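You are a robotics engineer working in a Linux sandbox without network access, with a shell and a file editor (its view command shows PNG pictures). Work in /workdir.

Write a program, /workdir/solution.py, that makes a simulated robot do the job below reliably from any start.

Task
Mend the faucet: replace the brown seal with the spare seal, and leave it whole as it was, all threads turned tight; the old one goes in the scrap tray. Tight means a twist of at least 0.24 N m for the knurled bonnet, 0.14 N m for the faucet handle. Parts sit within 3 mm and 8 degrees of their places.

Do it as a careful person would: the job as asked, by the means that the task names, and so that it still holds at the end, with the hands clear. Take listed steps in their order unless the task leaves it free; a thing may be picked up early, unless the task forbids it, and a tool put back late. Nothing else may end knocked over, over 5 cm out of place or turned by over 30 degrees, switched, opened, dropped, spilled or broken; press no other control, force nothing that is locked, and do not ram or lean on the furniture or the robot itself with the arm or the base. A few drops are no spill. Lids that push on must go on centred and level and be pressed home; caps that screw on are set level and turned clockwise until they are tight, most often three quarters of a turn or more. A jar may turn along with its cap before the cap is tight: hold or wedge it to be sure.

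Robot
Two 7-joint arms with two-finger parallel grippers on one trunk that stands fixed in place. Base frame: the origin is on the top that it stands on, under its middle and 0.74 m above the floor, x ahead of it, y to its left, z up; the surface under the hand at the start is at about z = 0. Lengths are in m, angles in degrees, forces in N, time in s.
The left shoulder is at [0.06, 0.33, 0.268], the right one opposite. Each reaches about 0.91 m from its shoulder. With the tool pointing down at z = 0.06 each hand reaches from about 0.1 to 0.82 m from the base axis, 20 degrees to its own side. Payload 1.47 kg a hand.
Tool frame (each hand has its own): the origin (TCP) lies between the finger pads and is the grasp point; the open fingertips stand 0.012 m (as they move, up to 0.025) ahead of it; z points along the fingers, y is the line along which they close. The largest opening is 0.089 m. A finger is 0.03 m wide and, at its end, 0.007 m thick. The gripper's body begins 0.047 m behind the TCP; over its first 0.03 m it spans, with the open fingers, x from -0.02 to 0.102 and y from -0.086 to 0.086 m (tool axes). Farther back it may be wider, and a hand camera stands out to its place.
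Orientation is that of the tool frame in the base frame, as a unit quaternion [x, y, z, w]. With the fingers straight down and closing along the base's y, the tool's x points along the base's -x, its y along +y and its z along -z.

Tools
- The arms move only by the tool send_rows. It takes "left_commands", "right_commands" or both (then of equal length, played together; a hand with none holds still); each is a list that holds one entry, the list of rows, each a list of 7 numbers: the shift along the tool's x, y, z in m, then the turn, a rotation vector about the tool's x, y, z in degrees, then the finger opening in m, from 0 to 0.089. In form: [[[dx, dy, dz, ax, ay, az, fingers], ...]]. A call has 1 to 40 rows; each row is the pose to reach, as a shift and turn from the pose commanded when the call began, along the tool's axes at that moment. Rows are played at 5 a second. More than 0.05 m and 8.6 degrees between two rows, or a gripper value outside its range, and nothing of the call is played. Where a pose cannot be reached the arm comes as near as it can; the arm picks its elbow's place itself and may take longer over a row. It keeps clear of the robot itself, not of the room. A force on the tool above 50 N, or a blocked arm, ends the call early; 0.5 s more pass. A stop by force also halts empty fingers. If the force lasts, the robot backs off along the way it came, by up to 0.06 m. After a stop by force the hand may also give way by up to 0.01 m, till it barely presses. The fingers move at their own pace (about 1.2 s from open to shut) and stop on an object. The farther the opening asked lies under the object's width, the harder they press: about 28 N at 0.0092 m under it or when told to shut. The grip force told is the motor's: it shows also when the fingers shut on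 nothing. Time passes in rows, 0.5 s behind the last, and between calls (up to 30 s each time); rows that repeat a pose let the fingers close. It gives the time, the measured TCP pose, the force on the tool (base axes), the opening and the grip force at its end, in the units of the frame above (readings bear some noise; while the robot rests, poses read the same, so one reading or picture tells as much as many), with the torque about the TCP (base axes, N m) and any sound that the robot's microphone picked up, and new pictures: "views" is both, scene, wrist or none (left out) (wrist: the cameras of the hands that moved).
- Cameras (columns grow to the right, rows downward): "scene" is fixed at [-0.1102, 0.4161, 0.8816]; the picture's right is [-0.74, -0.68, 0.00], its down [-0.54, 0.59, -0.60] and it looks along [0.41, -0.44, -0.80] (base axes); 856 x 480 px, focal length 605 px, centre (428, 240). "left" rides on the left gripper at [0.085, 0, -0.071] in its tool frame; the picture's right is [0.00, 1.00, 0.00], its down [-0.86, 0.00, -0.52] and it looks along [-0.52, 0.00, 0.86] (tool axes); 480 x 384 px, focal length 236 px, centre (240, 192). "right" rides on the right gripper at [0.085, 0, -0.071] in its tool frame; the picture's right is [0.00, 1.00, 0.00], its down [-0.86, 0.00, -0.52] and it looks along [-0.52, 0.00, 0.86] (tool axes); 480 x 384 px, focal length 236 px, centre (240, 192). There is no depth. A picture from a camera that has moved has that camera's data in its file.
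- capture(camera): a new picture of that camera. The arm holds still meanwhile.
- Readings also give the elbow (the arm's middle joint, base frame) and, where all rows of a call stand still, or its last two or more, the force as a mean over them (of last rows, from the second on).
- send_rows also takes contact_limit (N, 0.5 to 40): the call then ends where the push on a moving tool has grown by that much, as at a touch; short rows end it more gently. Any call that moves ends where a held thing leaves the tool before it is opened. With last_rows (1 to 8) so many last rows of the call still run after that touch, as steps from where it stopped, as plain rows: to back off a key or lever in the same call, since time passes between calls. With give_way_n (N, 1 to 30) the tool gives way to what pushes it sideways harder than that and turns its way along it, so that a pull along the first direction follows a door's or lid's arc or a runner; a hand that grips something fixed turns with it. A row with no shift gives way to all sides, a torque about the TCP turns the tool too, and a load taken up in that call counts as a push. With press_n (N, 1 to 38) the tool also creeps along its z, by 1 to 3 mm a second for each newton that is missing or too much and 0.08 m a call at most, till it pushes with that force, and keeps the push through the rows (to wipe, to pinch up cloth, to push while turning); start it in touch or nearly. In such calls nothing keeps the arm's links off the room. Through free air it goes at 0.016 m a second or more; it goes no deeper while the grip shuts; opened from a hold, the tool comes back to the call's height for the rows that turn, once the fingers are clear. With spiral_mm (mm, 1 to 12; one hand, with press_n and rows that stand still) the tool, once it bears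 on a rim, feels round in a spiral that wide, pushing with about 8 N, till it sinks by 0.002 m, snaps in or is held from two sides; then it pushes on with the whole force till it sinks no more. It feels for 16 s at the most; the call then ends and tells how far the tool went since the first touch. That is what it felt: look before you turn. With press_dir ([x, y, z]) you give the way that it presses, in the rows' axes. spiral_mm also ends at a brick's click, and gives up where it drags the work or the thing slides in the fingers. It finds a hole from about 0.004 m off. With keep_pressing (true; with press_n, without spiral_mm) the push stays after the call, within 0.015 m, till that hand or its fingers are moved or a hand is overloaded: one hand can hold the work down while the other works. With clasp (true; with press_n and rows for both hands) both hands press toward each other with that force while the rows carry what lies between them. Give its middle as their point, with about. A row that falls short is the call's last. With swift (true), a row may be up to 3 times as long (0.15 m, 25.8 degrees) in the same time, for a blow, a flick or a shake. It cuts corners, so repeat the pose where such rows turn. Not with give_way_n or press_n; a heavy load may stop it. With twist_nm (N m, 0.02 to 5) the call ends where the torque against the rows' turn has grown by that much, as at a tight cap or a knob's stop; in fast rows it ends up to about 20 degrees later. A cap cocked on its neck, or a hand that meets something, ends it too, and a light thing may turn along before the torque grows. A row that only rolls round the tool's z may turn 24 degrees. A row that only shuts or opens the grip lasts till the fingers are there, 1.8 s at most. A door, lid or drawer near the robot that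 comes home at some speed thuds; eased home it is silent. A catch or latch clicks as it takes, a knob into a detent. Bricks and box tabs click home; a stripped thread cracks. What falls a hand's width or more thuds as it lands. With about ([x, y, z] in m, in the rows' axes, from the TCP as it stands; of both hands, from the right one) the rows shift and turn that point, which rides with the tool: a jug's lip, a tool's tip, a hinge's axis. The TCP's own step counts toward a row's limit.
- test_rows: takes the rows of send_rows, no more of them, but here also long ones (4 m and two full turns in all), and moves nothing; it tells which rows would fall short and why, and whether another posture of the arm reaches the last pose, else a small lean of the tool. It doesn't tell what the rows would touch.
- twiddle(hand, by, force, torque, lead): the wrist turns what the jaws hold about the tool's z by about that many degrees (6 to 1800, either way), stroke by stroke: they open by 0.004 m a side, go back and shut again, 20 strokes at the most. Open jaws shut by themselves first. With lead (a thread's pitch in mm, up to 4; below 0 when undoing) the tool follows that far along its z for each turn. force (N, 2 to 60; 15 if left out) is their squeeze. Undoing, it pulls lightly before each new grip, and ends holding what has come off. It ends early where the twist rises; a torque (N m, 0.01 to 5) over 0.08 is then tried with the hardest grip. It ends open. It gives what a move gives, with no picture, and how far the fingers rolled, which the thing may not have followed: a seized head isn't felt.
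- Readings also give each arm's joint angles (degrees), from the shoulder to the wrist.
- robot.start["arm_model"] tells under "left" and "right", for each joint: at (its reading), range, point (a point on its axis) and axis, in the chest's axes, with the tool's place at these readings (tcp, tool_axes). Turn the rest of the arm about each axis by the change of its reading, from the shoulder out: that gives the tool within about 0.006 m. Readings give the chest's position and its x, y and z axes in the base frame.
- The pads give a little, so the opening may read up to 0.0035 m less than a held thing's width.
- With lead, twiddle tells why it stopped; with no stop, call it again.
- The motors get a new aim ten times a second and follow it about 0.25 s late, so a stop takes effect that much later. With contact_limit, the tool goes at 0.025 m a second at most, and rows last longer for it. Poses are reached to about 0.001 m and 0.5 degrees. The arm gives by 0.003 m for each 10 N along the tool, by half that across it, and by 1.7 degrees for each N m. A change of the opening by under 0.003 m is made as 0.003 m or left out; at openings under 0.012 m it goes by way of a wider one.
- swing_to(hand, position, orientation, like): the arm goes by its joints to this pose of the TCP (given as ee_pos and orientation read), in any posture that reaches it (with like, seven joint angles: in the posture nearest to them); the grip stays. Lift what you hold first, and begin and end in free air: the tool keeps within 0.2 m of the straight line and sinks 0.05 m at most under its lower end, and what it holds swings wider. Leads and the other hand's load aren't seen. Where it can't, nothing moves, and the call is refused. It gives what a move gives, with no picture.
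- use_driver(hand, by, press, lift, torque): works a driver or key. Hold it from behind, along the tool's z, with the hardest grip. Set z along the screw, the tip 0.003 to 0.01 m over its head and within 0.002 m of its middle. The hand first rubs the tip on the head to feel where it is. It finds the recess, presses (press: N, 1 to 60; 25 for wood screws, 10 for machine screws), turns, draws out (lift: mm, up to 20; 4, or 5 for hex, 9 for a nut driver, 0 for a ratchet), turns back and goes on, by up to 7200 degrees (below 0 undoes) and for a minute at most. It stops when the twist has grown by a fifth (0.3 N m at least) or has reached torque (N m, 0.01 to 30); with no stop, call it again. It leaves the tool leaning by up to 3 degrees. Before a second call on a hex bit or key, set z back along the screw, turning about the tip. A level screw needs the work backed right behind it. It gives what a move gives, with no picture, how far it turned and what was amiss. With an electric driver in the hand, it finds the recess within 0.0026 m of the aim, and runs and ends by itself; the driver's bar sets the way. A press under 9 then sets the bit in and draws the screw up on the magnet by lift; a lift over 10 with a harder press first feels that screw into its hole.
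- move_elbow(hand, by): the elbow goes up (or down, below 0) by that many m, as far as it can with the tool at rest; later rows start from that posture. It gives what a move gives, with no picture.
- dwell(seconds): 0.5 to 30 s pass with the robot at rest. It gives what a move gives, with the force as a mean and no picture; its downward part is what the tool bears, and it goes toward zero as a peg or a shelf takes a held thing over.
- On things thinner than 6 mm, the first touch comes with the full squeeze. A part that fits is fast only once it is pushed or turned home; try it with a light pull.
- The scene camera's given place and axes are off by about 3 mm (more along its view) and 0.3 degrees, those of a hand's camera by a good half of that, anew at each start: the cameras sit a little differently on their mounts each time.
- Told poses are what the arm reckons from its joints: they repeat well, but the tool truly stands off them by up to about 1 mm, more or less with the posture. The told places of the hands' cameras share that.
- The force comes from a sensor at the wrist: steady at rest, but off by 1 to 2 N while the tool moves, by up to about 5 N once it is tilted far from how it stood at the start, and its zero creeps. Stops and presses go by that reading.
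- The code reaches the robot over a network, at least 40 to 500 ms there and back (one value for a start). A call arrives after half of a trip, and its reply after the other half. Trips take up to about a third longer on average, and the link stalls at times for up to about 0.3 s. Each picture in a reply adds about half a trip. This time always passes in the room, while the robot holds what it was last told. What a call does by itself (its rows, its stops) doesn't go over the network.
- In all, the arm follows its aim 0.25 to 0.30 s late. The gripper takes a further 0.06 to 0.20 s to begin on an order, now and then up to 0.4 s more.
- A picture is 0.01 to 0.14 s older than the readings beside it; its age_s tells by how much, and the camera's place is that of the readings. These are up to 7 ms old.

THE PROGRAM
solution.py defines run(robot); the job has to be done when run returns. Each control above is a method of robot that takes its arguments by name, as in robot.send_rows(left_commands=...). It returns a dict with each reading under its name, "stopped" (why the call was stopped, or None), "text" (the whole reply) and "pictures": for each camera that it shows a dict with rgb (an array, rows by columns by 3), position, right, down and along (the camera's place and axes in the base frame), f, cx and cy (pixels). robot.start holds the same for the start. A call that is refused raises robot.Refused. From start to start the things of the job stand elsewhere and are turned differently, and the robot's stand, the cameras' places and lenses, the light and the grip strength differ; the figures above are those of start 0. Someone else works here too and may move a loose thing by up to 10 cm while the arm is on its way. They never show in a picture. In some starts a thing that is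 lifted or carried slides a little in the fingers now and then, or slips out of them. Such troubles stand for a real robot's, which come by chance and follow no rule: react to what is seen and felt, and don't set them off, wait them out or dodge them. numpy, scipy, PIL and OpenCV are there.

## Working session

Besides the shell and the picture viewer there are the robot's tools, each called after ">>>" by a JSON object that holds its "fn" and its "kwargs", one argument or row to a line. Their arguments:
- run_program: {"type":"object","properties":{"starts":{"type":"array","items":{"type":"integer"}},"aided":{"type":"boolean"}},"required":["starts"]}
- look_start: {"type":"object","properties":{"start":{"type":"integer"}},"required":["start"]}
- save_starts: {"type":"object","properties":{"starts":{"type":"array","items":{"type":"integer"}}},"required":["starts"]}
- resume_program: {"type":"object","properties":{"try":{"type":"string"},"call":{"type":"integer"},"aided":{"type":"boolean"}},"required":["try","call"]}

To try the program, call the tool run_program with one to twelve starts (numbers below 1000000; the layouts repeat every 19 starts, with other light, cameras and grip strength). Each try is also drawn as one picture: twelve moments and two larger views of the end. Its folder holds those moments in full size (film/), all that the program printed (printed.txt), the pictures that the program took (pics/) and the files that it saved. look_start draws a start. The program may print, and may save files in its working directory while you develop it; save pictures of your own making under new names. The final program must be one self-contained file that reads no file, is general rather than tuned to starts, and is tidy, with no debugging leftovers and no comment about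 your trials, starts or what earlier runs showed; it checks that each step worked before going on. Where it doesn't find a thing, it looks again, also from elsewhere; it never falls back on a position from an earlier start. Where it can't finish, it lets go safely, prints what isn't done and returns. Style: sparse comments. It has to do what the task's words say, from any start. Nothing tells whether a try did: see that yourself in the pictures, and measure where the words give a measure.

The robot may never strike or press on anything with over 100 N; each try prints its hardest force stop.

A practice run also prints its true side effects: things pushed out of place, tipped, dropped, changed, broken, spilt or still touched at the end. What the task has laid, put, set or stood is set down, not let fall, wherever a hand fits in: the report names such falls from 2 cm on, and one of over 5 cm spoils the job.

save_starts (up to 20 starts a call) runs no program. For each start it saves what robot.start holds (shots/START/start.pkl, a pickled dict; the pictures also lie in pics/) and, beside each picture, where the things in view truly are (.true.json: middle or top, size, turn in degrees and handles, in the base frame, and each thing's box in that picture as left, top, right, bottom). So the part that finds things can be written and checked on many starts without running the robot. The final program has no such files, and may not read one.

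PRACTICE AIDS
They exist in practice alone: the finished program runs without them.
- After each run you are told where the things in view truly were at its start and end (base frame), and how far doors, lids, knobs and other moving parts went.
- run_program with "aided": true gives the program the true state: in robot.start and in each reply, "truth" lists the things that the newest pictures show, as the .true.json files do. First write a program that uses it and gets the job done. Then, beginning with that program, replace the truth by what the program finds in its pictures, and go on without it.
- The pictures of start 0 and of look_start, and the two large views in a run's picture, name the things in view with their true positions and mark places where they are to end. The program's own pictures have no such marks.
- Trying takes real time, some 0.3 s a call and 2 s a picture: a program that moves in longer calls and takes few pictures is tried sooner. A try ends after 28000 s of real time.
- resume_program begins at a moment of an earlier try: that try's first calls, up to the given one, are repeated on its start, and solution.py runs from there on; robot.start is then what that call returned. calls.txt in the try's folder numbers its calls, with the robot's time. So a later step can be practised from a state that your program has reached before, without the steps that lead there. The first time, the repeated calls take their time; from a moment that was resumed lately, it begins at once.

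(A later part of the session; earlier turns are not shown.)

View /workdir/pics/m0.png

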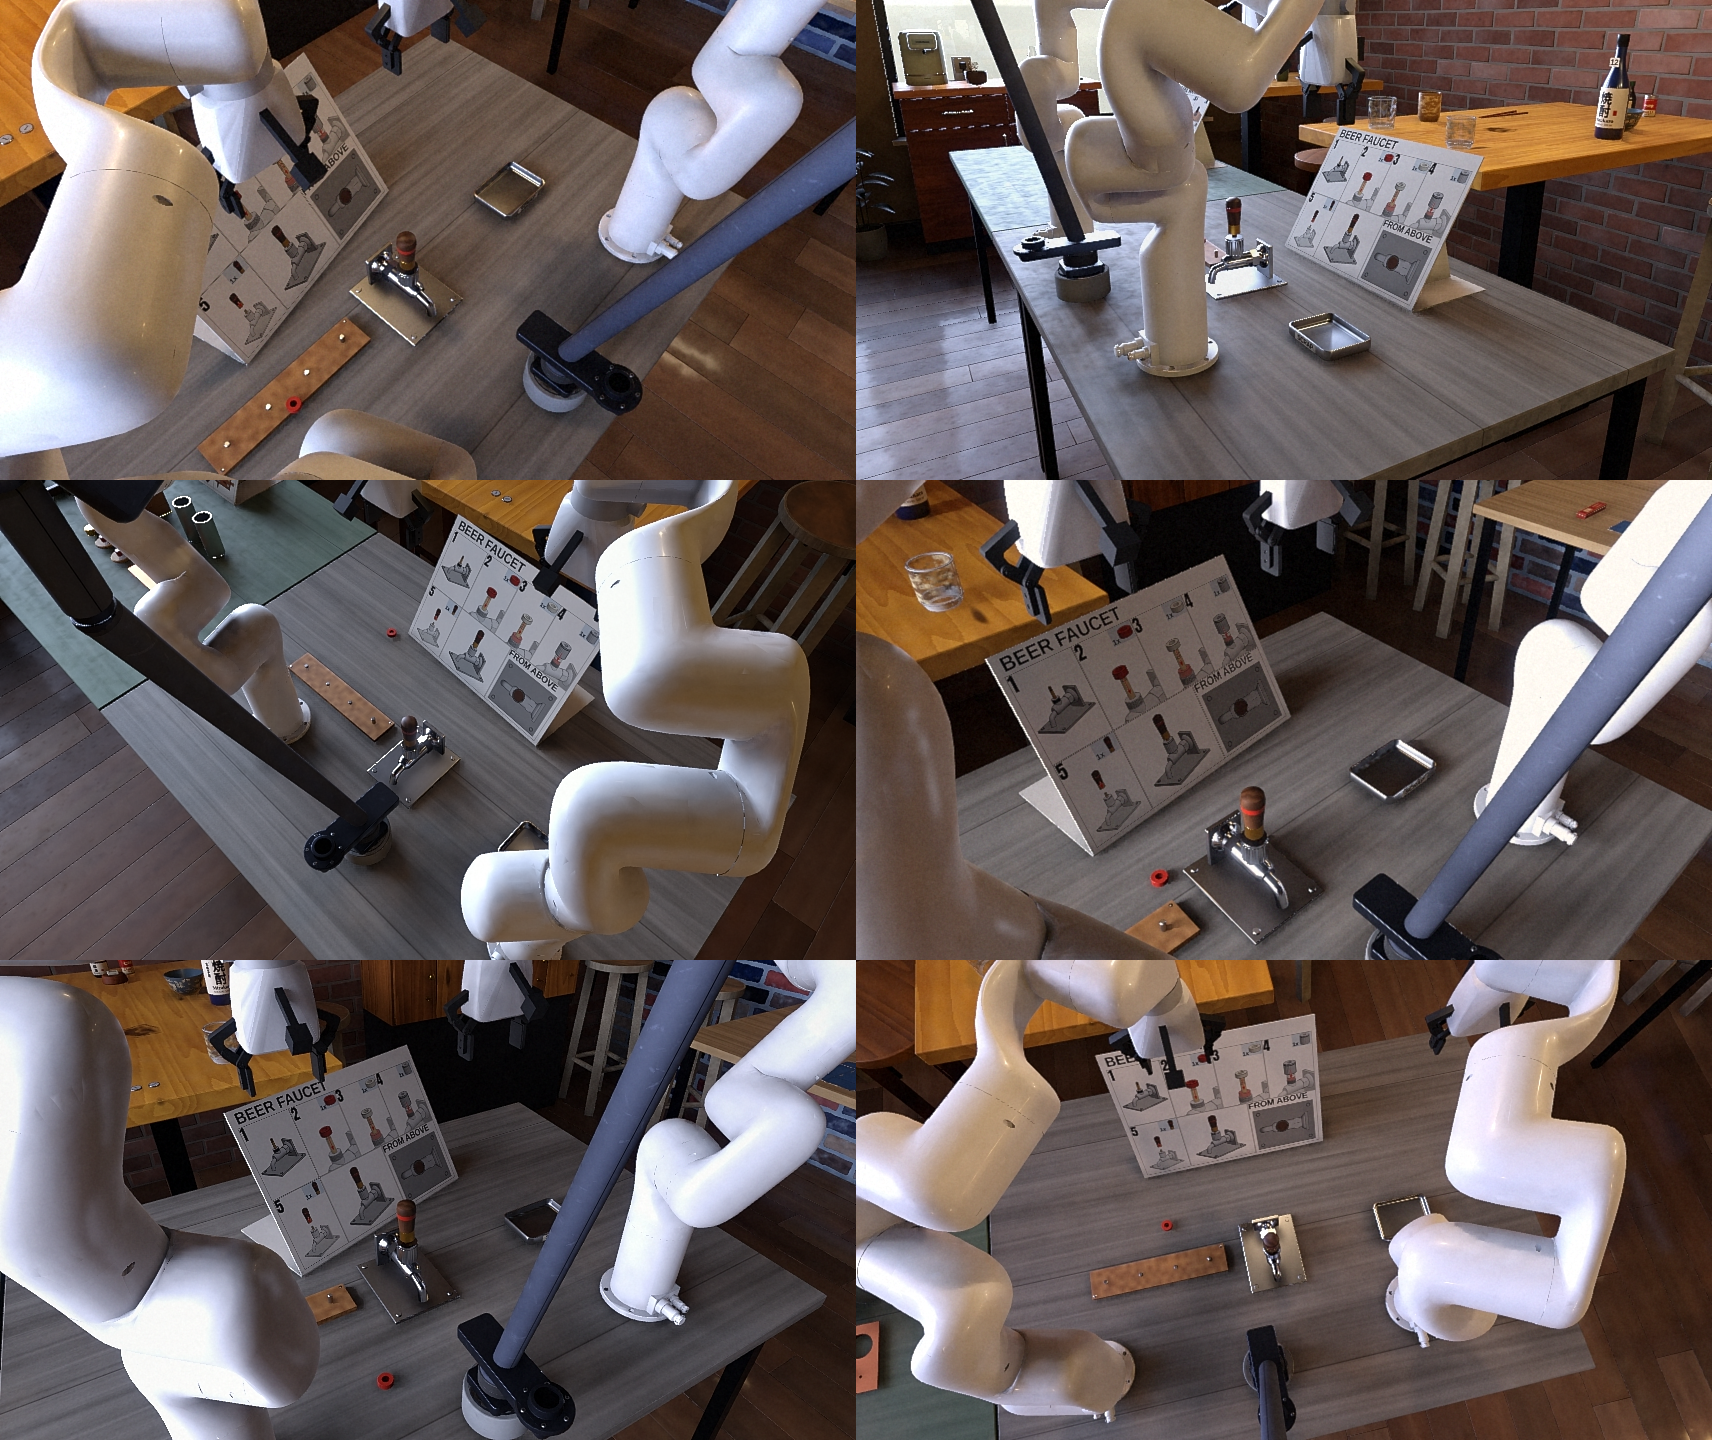

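View /workdir/pics/m1.png

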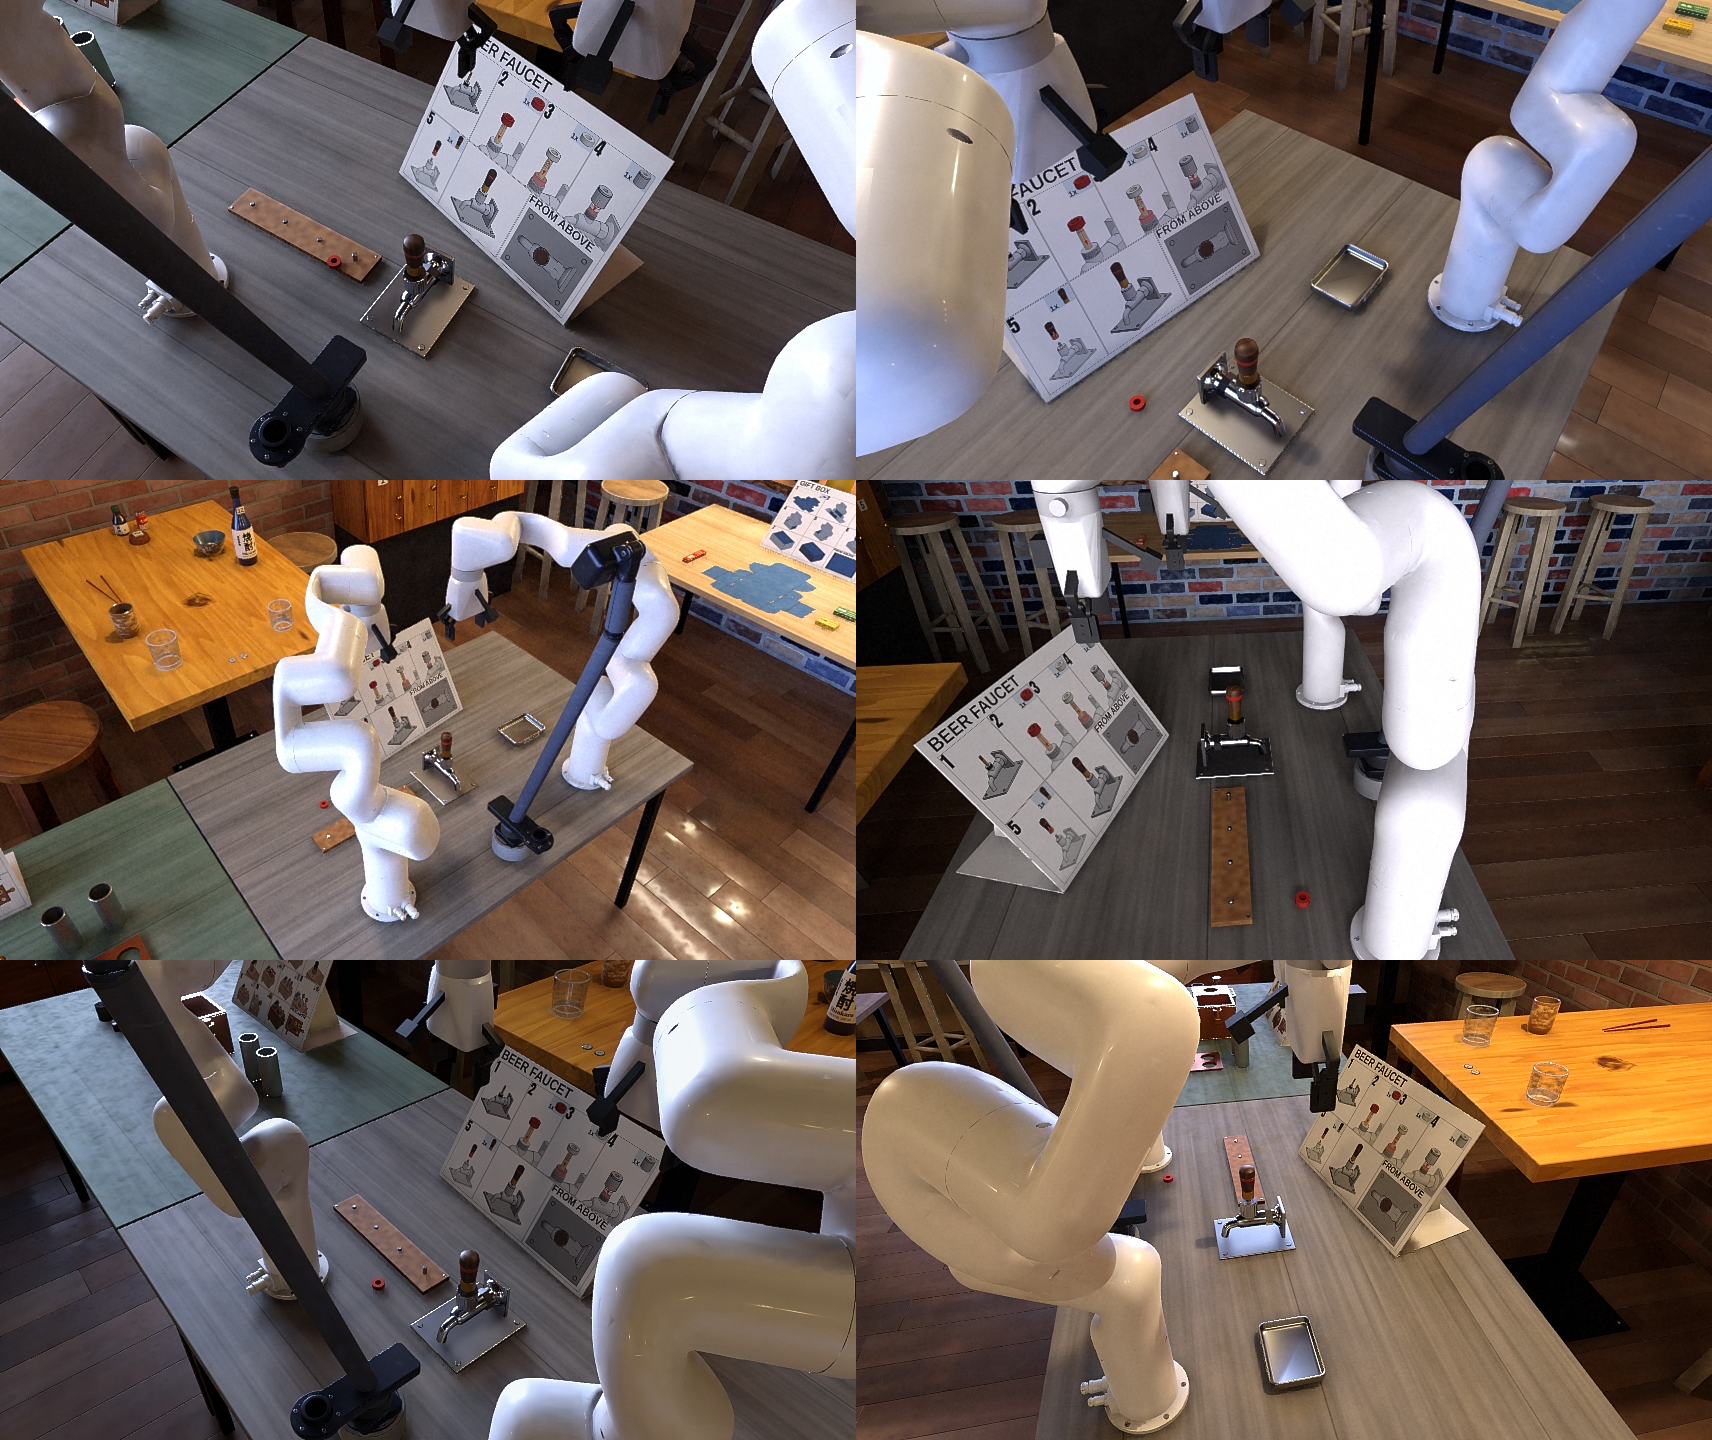

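View /workdir/pics/m2.png

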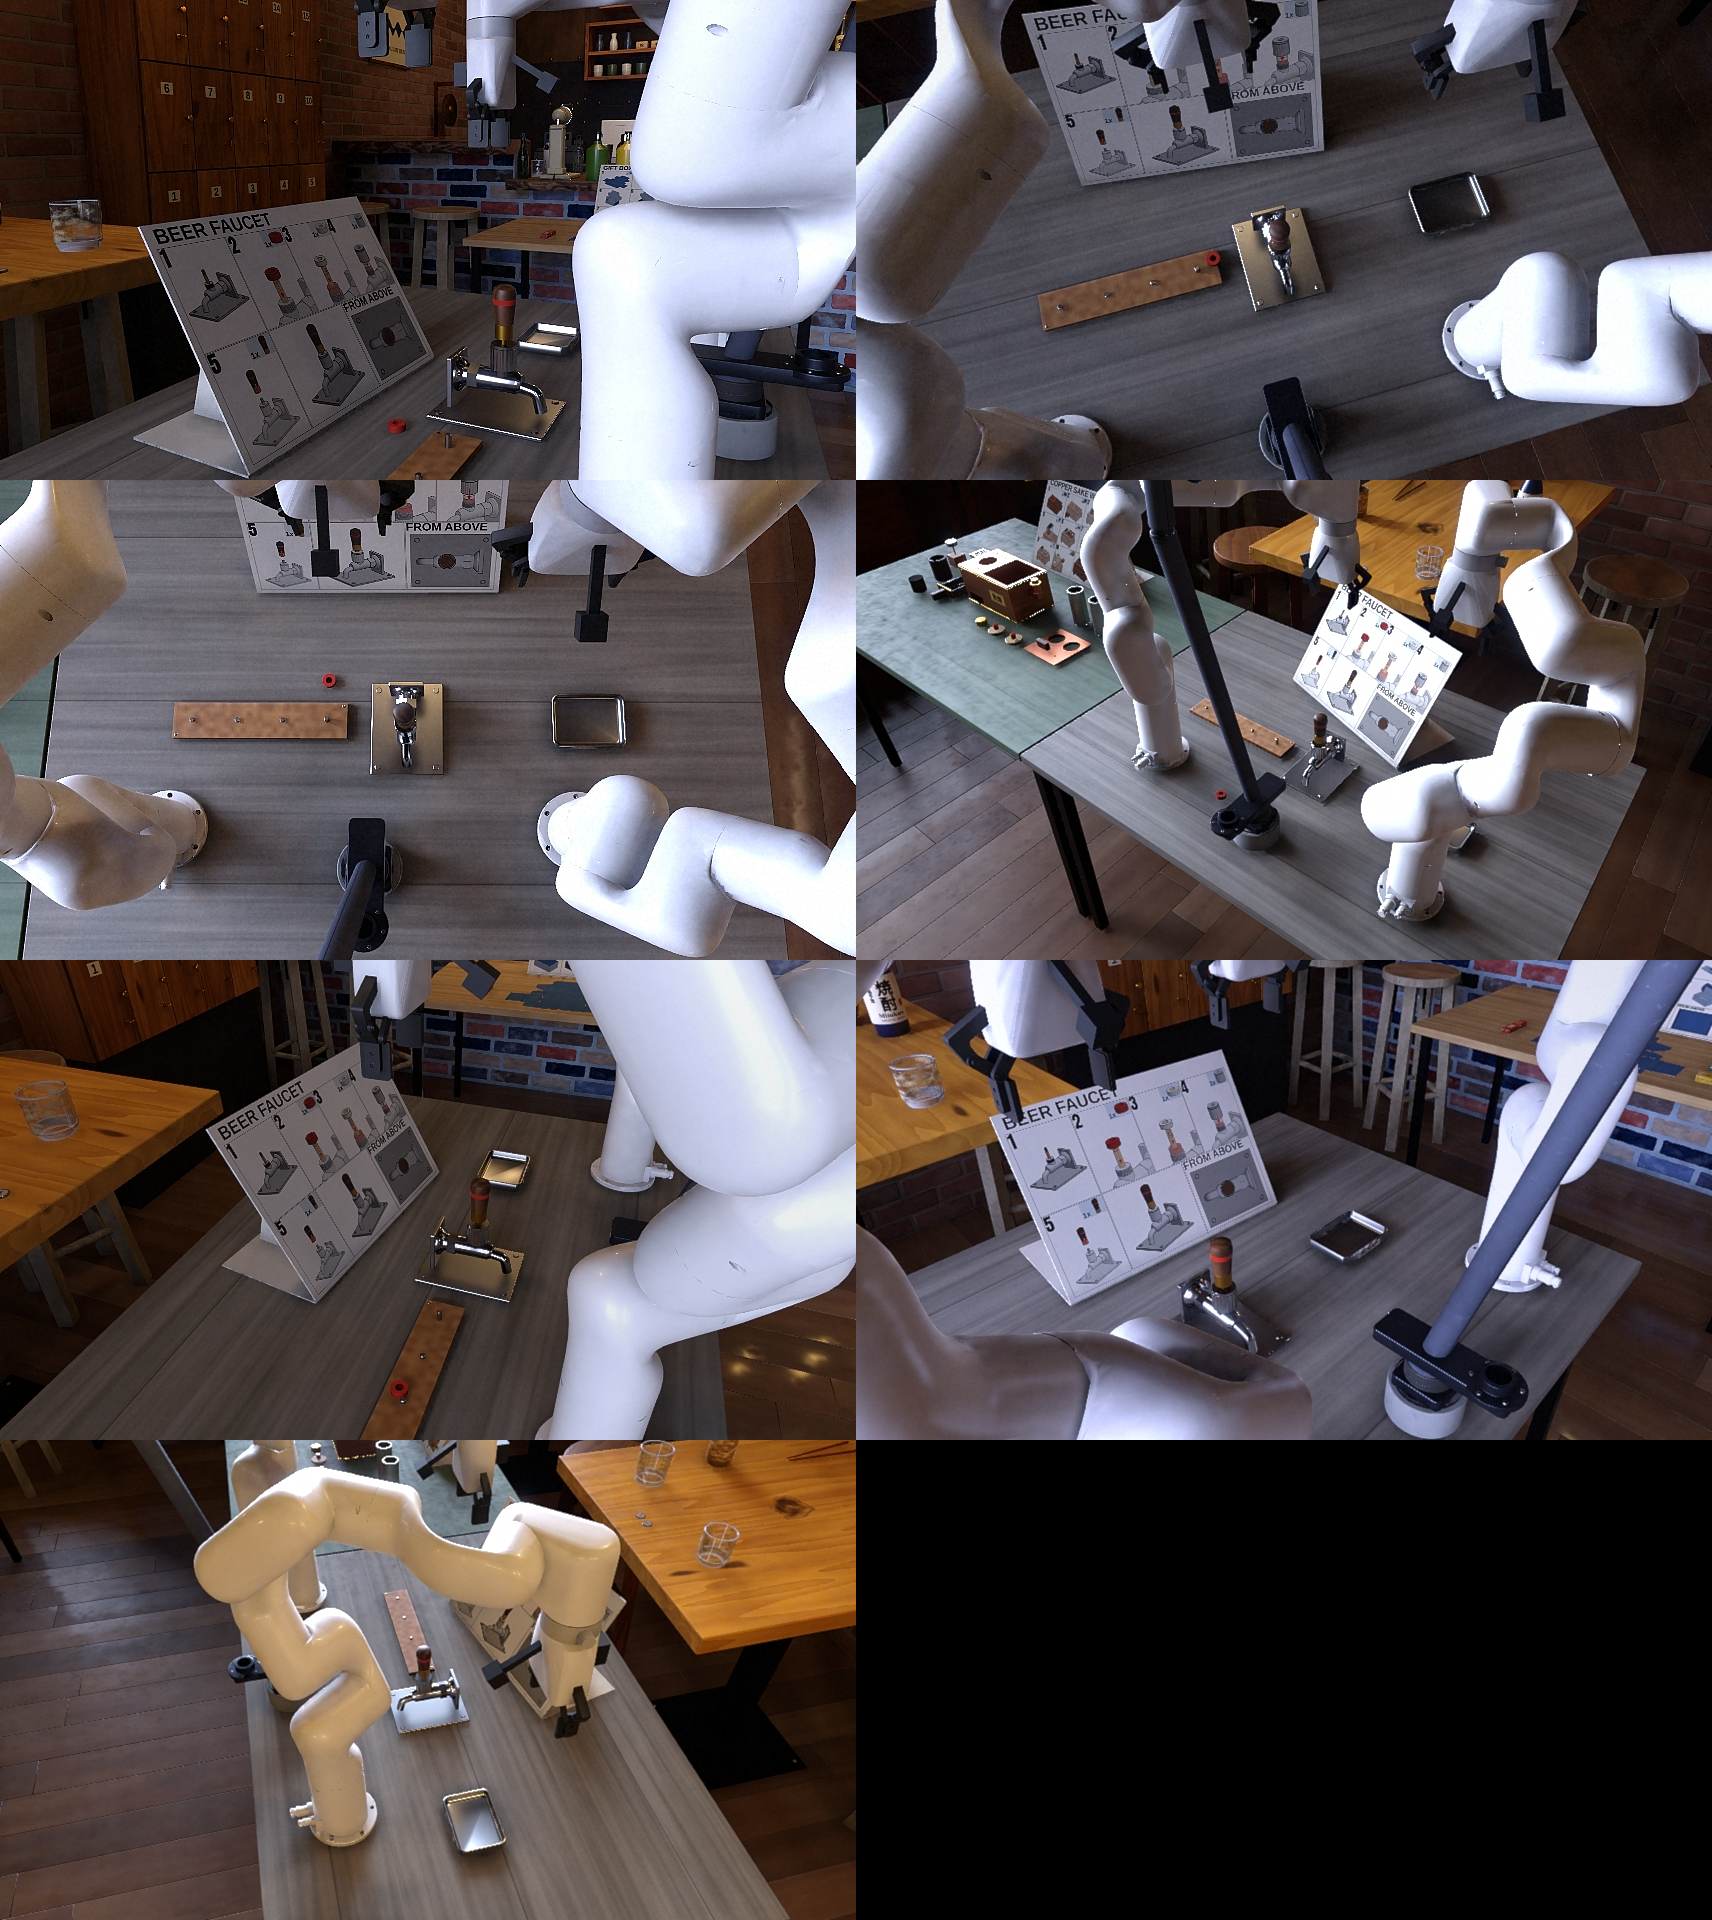

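```bash
mkdir -p /workdir/dev; cd /workdir; cat > dev/lib.py <<'E'
import numpy as np, cv2
from scipy.spatial.transform import Rotation as Rot

DOWN = np.diag([-1.0, 1.0, -1.0])
OPEN = 0.089

def down(yaw=0.0, pitch=0.0):
    return Rot.from_euler("z", yaw, degrees=True).as_matrix() @ DOWN @ Rot.from_euler("y", pitch, degrees=True).as_matrix()

class Hand:
    def __init__(self, robot, side):
        self.robot, self.side = robot, side
        self.grip = None
        self.read(robot.start)
        self.grip = min(OPEN, self.width)
    def read(self, r):
        s = self.side
        self.last = r
        self.p = np.array(r[s + "_ee_pos"], float)
        self.R = Rot.from_quat(r[s + "_orientation"]).as_matrix()
        self.width = r[s + "_width"]
        self.force = np.array(r[s + "_wrist_force"], float)
        self.torque = np.array(r[s + "_ft_torque"], float)
        self.joints = r[s + "_joint angles"]
        return r
    def send(self, rows, **kw):
        self.grip = rows[-1][6]
        r = self.robot.send_rows(**{self.side + "_commands": [[list(map(float,x)) for x in rows]]}, **kw)
        self.read(r)
        return r
    def rows_to(self, p, R, grip, step=0.04, turn=8.0):
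        d = self.R.T @ (np.asarray(p) - self.p)
        w = Rot.from_matrix(self.R.T @ R).as_rotvec(degrees=True)
        n = max(1, int(np.ceil(max(np.linalg.norm(d) / step, np.linalg.norm(w) / turn))))
        return [[*(d * k / n), *(w * k / n), grip] for k in range(1, n + 1)]
    def go(self, p, R=None, grip=None, step=0.04, **kw):
        R = self.R if R is None else R
        grip = self.grip if grip is None else grip
        return self.send(self.rows_to(p, R, grip, step), **kw)
    def log(self, tag=""):
        r=self.last
        print(f"[{r['time_s']:.1f}] {tag} {self.side} p={np.round(self.p,4)} yaw={np.degrees(np.arctan2(-self.R[1,0],-self.R[0,0])):.1f} w={self.width} gf={r[self.side+'_gripper_force']} F={self.force} T={self.torque} j={self.joints} stop={r['stopped']}")
    def look(self):
        r = self.robot.capture(camera=self.side)
        return r["pictures"][self.side]

def truth(r):
    t = r.get("truth")
    return t
E
cat dev/lib.py > solution.py; cat >> solution.py <<'E'

def run(robot):
    print(robot.start.get("truth"))
    L = Hand(robot, "left"); Rr = Hand(robot, "right")
    r = Rr.go([0.3,-0.35,0.37]); print(r["text"]); print(r.keys())
    r = L.go([0.36,0.2,0.30], down(10,35), views="wrist"); print(r["text"]); print(r.get("truth"))
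    r = L.go([0.38,0.06,0.30], down(10,35), views="wrist"); L.log()
    r = L.go([0.33,0.045,0.25], down(0,0), views="wrist"); L.log()
    r = L.go([0.27,0.045,0.22], down(0,0), views="wrist"); L.log()
    r = L.go([0.27,0.13,0.22], down(-90,0), views="wrist"); L.log()
    r = L.go([0.27,0.13,0.14], down(-90,20), views="wrist"); L.log()
    r = robot.capture(camera="scene"); print(r.keys(), r["text"])
E
```

```text
(no output)
```

>>> {"fn": "run_program", "kwargs": {
  "starts": [0],
  "aided": true
}}

```text
start 0: the program ran to its end; ended at 13 s after 8 calls; force stops 0; side effects: none; picture: runs/003_start0/film.png
truly, at the start (base frame, m): spare seal middle [0.264, 0.3, 0.015], turned -166.0 degrees; knurled bonnet middle [0.27, 0.045, 0.08], turned -90.0 degrees; faucet handle middle [0.27, 0.045, 0.14], turned -90.0 degrees; scrap top [0.29, -0.255, 0.004], turned -90.0 degrees; faucet leaflet middle [0.512, 0.123, 0.133], turned -77.0 degrees; scrap tray middle [0.29, -0.255, 0.01], turned -90.0 degrees
truly, at the end (base frame, m): spare seal middle [0.264, 0.3, 0.015], turned -166.0 degrees; knurled bonnet middle [0.27, 0.045, 0.08], turned -90.0 degrees; faucet handle middle [0.27, 0.045, 0.14], turned -90.0 degrees; scrap top [0.29, -0.255, 0.004], turned -90.0 degrees; faucet leaflet middle [0.512, 0.123, 0.133], turned -77.0 degrees; scrap tray middle [0.29, -0.255, 0.01], turned -90.0 degrees
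axes', 'truth', 'pictures'])
time_s: 3.8
left_ee_pos: [0.3599, 0.2005, 0.3001]
left_orientation: [-0.083, 0.95, -0.026, -0.299]
left_wrist_force: [0.1, -0.3, 0.2]
left_ft_torque: [0.03, -0.03, -0.02]
left_width: 0.0887
left_gripper_force: 0.1
left_joint angles: [70.7, -5.7, -55.4, 109.5, 10.6, 105.2, -153.3]
left_elbow: [0.101, 0.3438, 0.563]
right_ee_pos: [0.2999, -0.3501, 0.3698]
right_orientation: [0.0, 1.0, 0.0, 0.0]
right_wrist_force: [-0.1, 0.2, 0.3]
right_ft_torque: [-0.04, 0.0, 0.0]
right_width: 0.0887
right_gripper_force: 0.1
right_joint angles: [40.8, -52.5, -23.8, 129.4, -19.0, 100.1, -157.6]
right_elbow: [-0.08, -0.4789, 0.4849]
left joints allow a turn about the tool's z of: [120.0, -330.0]
chest position: [0.0001, -0.0, 0.2678]
chest axes: [[1.0, 0.0, 0.0], [0.0, 1.0, 0.0], [0.0, 0.0, 1.0]]
[{'name': 'spare seal', 'centre': [0.264, 0.3, 0.015], 'size': [0.023, 0.023, 0.009], 'yaw': -166.0, 'tilt': 0, 'foot_top_z': [0.01, 0.019]}, {'name': 'knurled bonnet', 'centre': [0.27, 0.045, 0.08], 'size': [0.035, 0.035, 0.033], 'yaw': -90.0, 'tilt': 0, 'foot_top_z': [0.064, 0.097]}, {'name': 'faucet handle', 'centre': [0.27, 0.045, 0.14], 'size': [0.031, 0.031, 0.07], 'yaw': -90.0, 'tilt': 0, 'foot_top_z': [0.105, 0.175]}, {'name': 'scrap', 'top': [0.29, -0.255, 0.004], 'size': [0.114, 0.084], 'yaw': -90.0}, {'name': 'faucet leaflet', 'centre': [0.512, 0.123, 0.133], 'size': [0.42, 0.193, 0.265], 'yaw': -77.0, 'tilt': 0, 'foot_top_z': [0.0, 0.265]}, {'name': 'scrap tray', 'centre': [0.29, -0.255, 0.01], 'size': [0.12, 0.09, 0.02], 'yaw': -90.0, 'tilt': 0, 'foot_top_z': [0.0, 0.02]}]
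[5.3]  left p=[0.3799 0.0591 0.2991] yaw=10.1 w=0.0887 gf=0.0 F=[-0.1  0.2  0.4] T=[-0.03 -0.05  0.01] j=[72.3, 15.7, -52.1, 93.3, 29.4, 108.3, -150.7] stop=None
[6.9]  left p=[0.3302 0.0455 0.2504] yaw=0.2 w=0.0887 gf=0.0 F=[-0.1 -0.5  0.2] T=[0.07 0.01 0.  ] j=[87.0, -19.9, -36.2, 129.2, -12.7, 67.5, -122.4] stop=None
[8.0]  left p=[0.2698 0.0451 0.2198] yaw=0.2 w=0.0887 gf=0.1 F=[-0.1  0.2  0. ] T=[-0.01  0.    0.  ] j=[86.5, -25.6, -29.6, 139.8, -14.1, 63.3, -114.0] stop=None
[11.2]  left p=[0.2708 0.1296 0.2197] yaw=-90.3 w=0.0887 gf=0.0 F=[-0.3  0.1  0.2] T=[-0.03 -0.04  0.  ] j=[123.1, -76.9, -53.0, 144.3, -51.6, 99.0, -175.3] stop=None
[12.4]  left p=[0.2705 0.1301 0.1404] yaw=-90.0 w=0.0887 gf=0.0 F=[-0.3  0.2  0.1] T=[-0.03 -0.03  0.  ] j=[138.5, -66.6, -70.7, 140.9, -56.9, 103.0, -168.1] stop=None
dict_keys(['stopped', 'text', 'taken', 'truth', 'pictures']) taken
```

```bash
cd /workdir; ls -R runs/003_start0; cat runs/003_start0/calls.txt | cut -c1-200; cat > dev/mont.py <<'E'
import sys,glob
from PIL import Image, ImageDraw
out=sys.argv[1]; cols=int(sys.argv[2]); sc=float(sys.argv[3]); fs=sys.argv[4:]
ims=[Image.open(f).convert('RGB') for f in fs]
ims=[i.resize((int(i.width*sc),int(i.height*sc)),Image.LANCZOS) for i in ims]
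w=max(i.width for i in ims);h=max(i.height for i in ims)
M=Image.new('RGB',(w*cols,h*((len(ims)+cols-1)//cols)))
for k,i in enumerate(ims):
    ImageDraw.Draw(i).text((3,3),'/'.join(fs[k].split('/')[-3::2]),fill=(0,255,0))
    M.paste(i,((k%cols)*w,(k//cols)*h))
M.save(out)
E
python3 dev/mont.py pics/a.png 2 1.8 $(ls runs/003_start0/pics/*left.png | tail -6)
```

```text
runs/003_start0:
calls.txt
film
film.png
pics
printed.txt
solution.py

runs/003_start0/film:
00_0s.png
01_0s.png
02_5s.png
03_5s.png
04_5s.png
05_11s.png
06_11s.png
07_13s.png
08_13s.png
09_13s.png
10_13s.png
11_13s.png

runs/003_start0/pics:
000_left.json
000_left.png
000_right.json
000_right.png
000_scene.json
000_scene.png
002_left.json
002_left.png
003_left.json
003_left.png
005_left.json
005_left.png
006_left.json
006_left.png
007_left.json
007_left.png
009_left.json
009_left.png
010_scene.json
010_scene.png
1 2.2 s send_rows
2 3.8 s send_rows
3 5.3 s send_rows
4 6.9 s send_rows
5 8.0 s send_rows
6 11.2 s send_rows
7 12.4 s send_rows
8 12.5 s capture
```

View /workdir/pics/a.png

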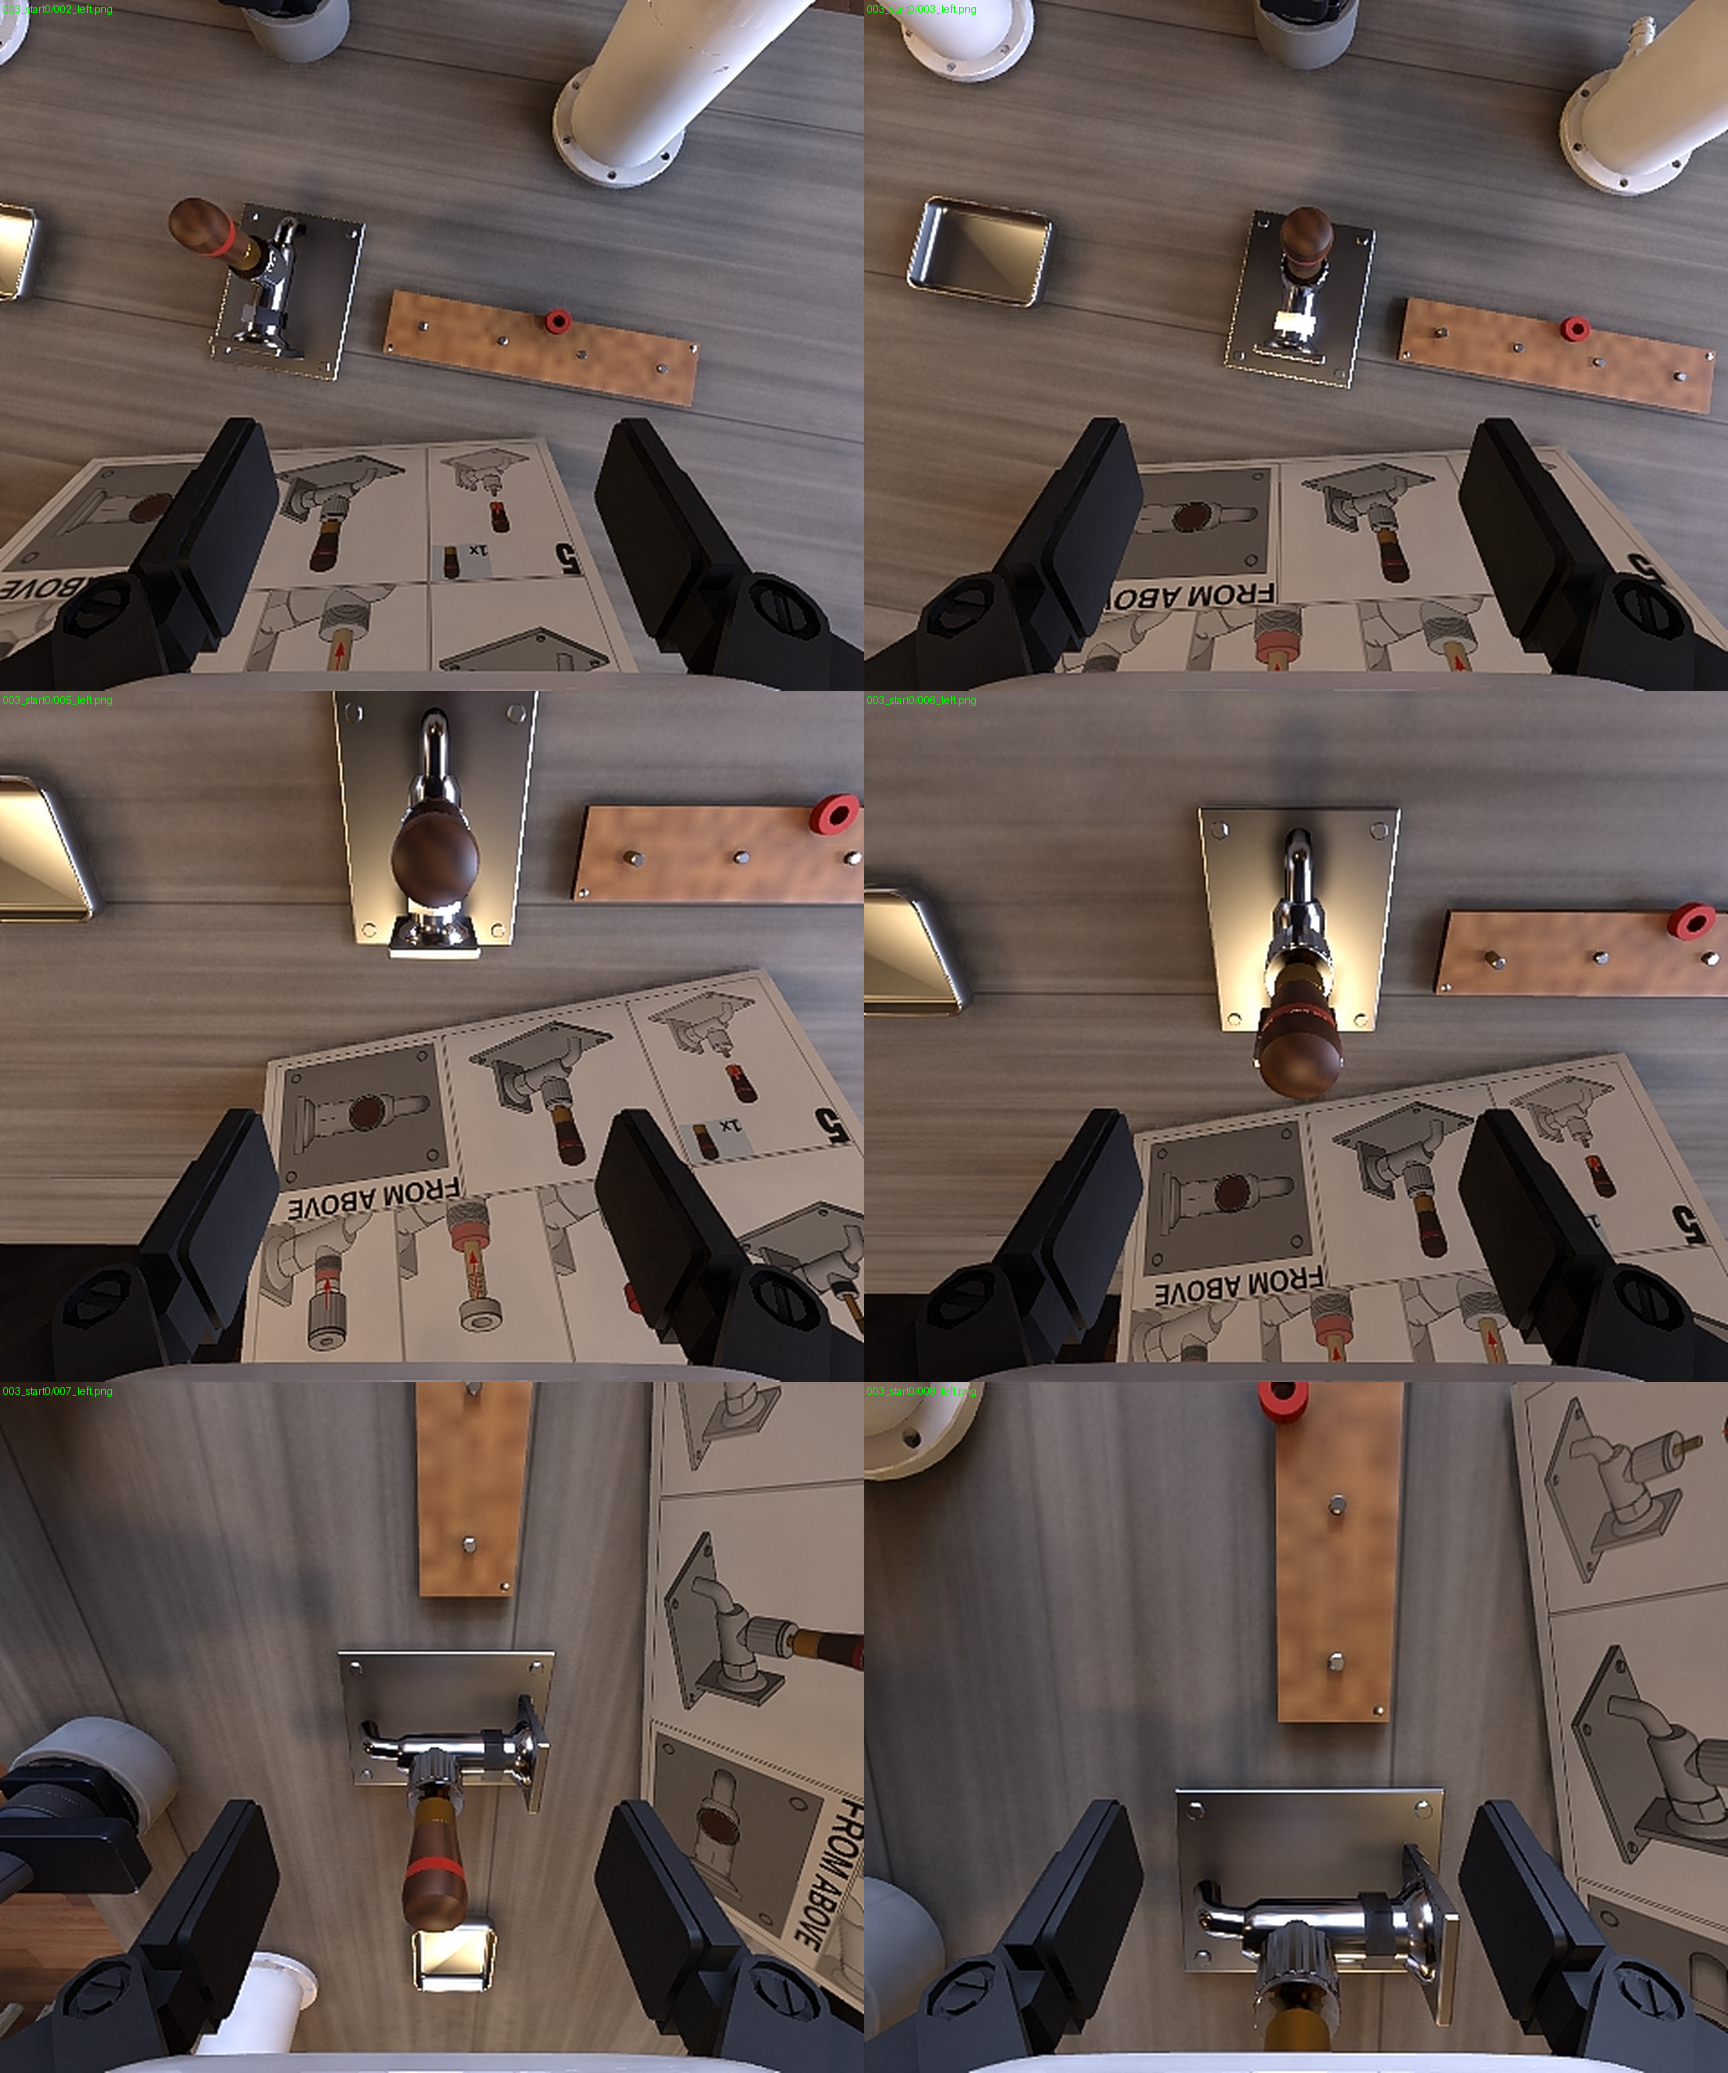

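```bash
cd /workdir; cat dev/lib.py > solution.py; cat >> solution.py <<'E'

def show(r):
    print("\n".join(l for l in r["text"].split("\n") if not l.startswith(("right_","chest","left_elbow","left_orient"))))
    for t in r.get("truth") or []:
        if t["name"] not in ("scrap","faucet leaflet","scrap tray"): print("    ",t)

def run(robot):
    L = Hand(robot, "left"); Rr = Hand(robot, "right")
    Rr.go([0.3,-0.35,0.37])
    L.go([0.36,0.40,0.30], down(0))
    L.go([0.36,0.42,0.04], down(0))
    for g in (0.089,0.06,0.045,0.035,0.023,0.01):
        L.go([0.36,0.42,0.034], down(0), g); L.send([[0,0,0,0,0,0,g]]*3)
        L.go([0.36,0.42,0.005], step=0.002, contact_limit=3); L.log(f"touch {g}")
    L.go([0.36,0.42,0.25], grip=0.06)
    L.go([0.27,0.045,0.25], views="wrist")
    L.go([0.27,0.045,0.170], views="wrist"); L.log()
    r=L.send([[0,0,0,0,0,0,0.02]]*4, views="wrist"); show(r)
    r=L.read(robot.twiddle(hand="left", by=-360, force=30, lead=-1.6)); show(r)
    r=robot.capture(camera="left"); show(r)
    r=L.read(robot.twiddle(hand="left", by=-1800, force=30, lead=-1.6)); show(r)
    r=robot.capture(camera="left"); show(r)
E
```

```text
(no output)
```

>>> {"fn": "run_program", "kwargs": {
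  "starts": [0],
  "aided": true
}}

```text
start 0: the program ran to its end; ended at 146 s after 29 calls; force stops 0; side effects: bt handle is still touched; picture: runs/004_start0/film.png
truly, at the start (base frame, m): spare seal middle [0.264, 0.3, 0.015], turned -166.0 degrees; knurled bonnet middle [0.27, 0.045, 0.08], turned -90.0 degrees; faucet handle middle [0.27, 0.045, 0.14], turned -90.0 degrees; scrap top [0.29, -0.255, 0.004], turned -90.0 degrees; faucet leaflet middle [0.512, 0.123, 0.133], turned -77.0 degrees; scrap tray middle [0.29, -0.255, 0.01], turned -90.0 degrees
truly, at the end (base frame, m): spare seal middle [0.264, 0.3, 0.015], turned -166.0 degrees; knurled bonnet middle [0.27, 0.045, 0.08], turned -90.0 degrees; faucet handle middle [0.27, 0.045, 0.15], turned 61.0 degrees; scrap top [0.29, -0.255, 0.004], turned -90.0 degrees; faucet leaflet middle [0.512, 0.123, 0.133], turned -77.0 degrees; scrap tray middle [0.29, -0.255, 0.01], turned -90.0 degrees
, 0.045, 0.14], 'size': [0.031, 0.031, 0.07], 'yaw': -90.0, 'tilt': 0, 'foot_top_z': [0.105, 0.175]}
time_s: 78.6
left_ee_pos: [0.2701, 0.045, 0.1722]
left_wrist_force: [-0.1, 0.1, 0.0]
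left_mean force: [-0.07, 0.08, -0.01]
left_ft_torque: [-0.01, -0.01, 0.0]
left_width: 0.0452
left_gripper_force: 0.1
left_joint angles: [40.0, -18.9, 13.2, 145.3, 5.2, 53.1, 49.2]
fingers rolled: -360.0
strokes: 4
     {'name': 'spare seal', 'centre': [0.264, 0.3, 0.015], 'size': [0.023, 0.023, 0.009], 'yaw': -166.0, 'tilt': 0, 'foot_top_z': [0.01, 0.019]}
     {'name': 'knurled bonnet', 'centre': [0.27, 0.045, 0.08], 'size': [0.035, 0.035, 0.033], 'yaw': -90.0, 'tilt': 0, 'foot_top_z': [0.064, 0.097]}
     {'name': 'faucet handle', 'centre': [0.27, 0.045, 0.141], 'size': [0.031, 0.031, 0.07], 'yaw': -89.0, 'tilt': 0, 'foot_top_z': [0.106, 0.176]}
taken
     {'name': 'spare seal', 'centre': [0.264, 0.3, 0.015], 'size': [0.023, 0.023, 0.009], 'yaw': -166.0, 'tilt': 0, 'foot_top_z': [0.01, 0.019]}
     {'name': 'knurled bonnet', 'centre': [0.27, 0.045, 0.08], 'size': [0.035, 0.035, 0.033], 'yaw': -90.0, 'tilt': 0, 'foot_top_z': [0.064, 0.097]}
     {'name': 'faucet handle', 'centre': [0.27, 0.045, 0.141], 'size': [0.031, 0.031, 0.07], 'yaw': -89.0, 'tilt': 0, 'foot_top_z': [0.106, 0.176]}
time_s: 145.5
left_ee_pos: [0.2701, 0.0458, 0.1809]
left_wrist_force: [-0.1, 0.2, -1.1]
left_ft_torque: [-0.02, -0.02, -0.01]
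left_width: 0.0303
left_gripper_force: 27.9
left_joint angles: [-13.3, -40.0, 59.7, 141.8, 37.7, 66.8, 172.4]
fingers rolled: -870.0
strokes: 6
stopped: it has come off its thread and is still held
     {'name': 'spare seal', 'centre': [0.264, 0.3, 0.015], 'size': [0.023, 0.023, 0.009], 'yaw': -166.0, 'tilt': 0, 'foot_top_z': [0.01, 0.019]}
     {'name': 'knurled bonnet', 'centre': [0.27, 0.045, 0.08], 'size': [0.035, 0.035, 0.033], 'yaw': -90.0, 'tilt': 0, 'foot_top_z': [0.064, 0.097]}
     {'name': 'faucet handle', 'centre': [0.27, 0.045, 0.15], 'size': [0.031, 0.031, 0.07], 'yaw': 61.0, 'tilt': 0, 'foot_top_z': [0.115, 0.185]}
taken
     {'name': 'spare seal', 'centre': [0.264, 0.3, 0.015], 'size': [0.023, 0.023, 0.009], 'yaw': -166.0, 'tilt': 0, 'foot_top_z': [0.01, 0.019]}
     {'name': 'knurled bonnet', 'centre': [0.27, 0.045, 0.08], 'size': [0.035, 0.035, 0.033], 'yaw': -90.0, 'tilt': 0, 'foot_top_z': [0.064, 0.097]}
     {'name': 'faucet handle', 'centre': [0.27, 0.045, 0.15], 'size': [0.031, 0.031, 0.07], 'yaw': 61.0, 'tilt': 0, 'foot_top_z': [0.115, 0.185]}
```

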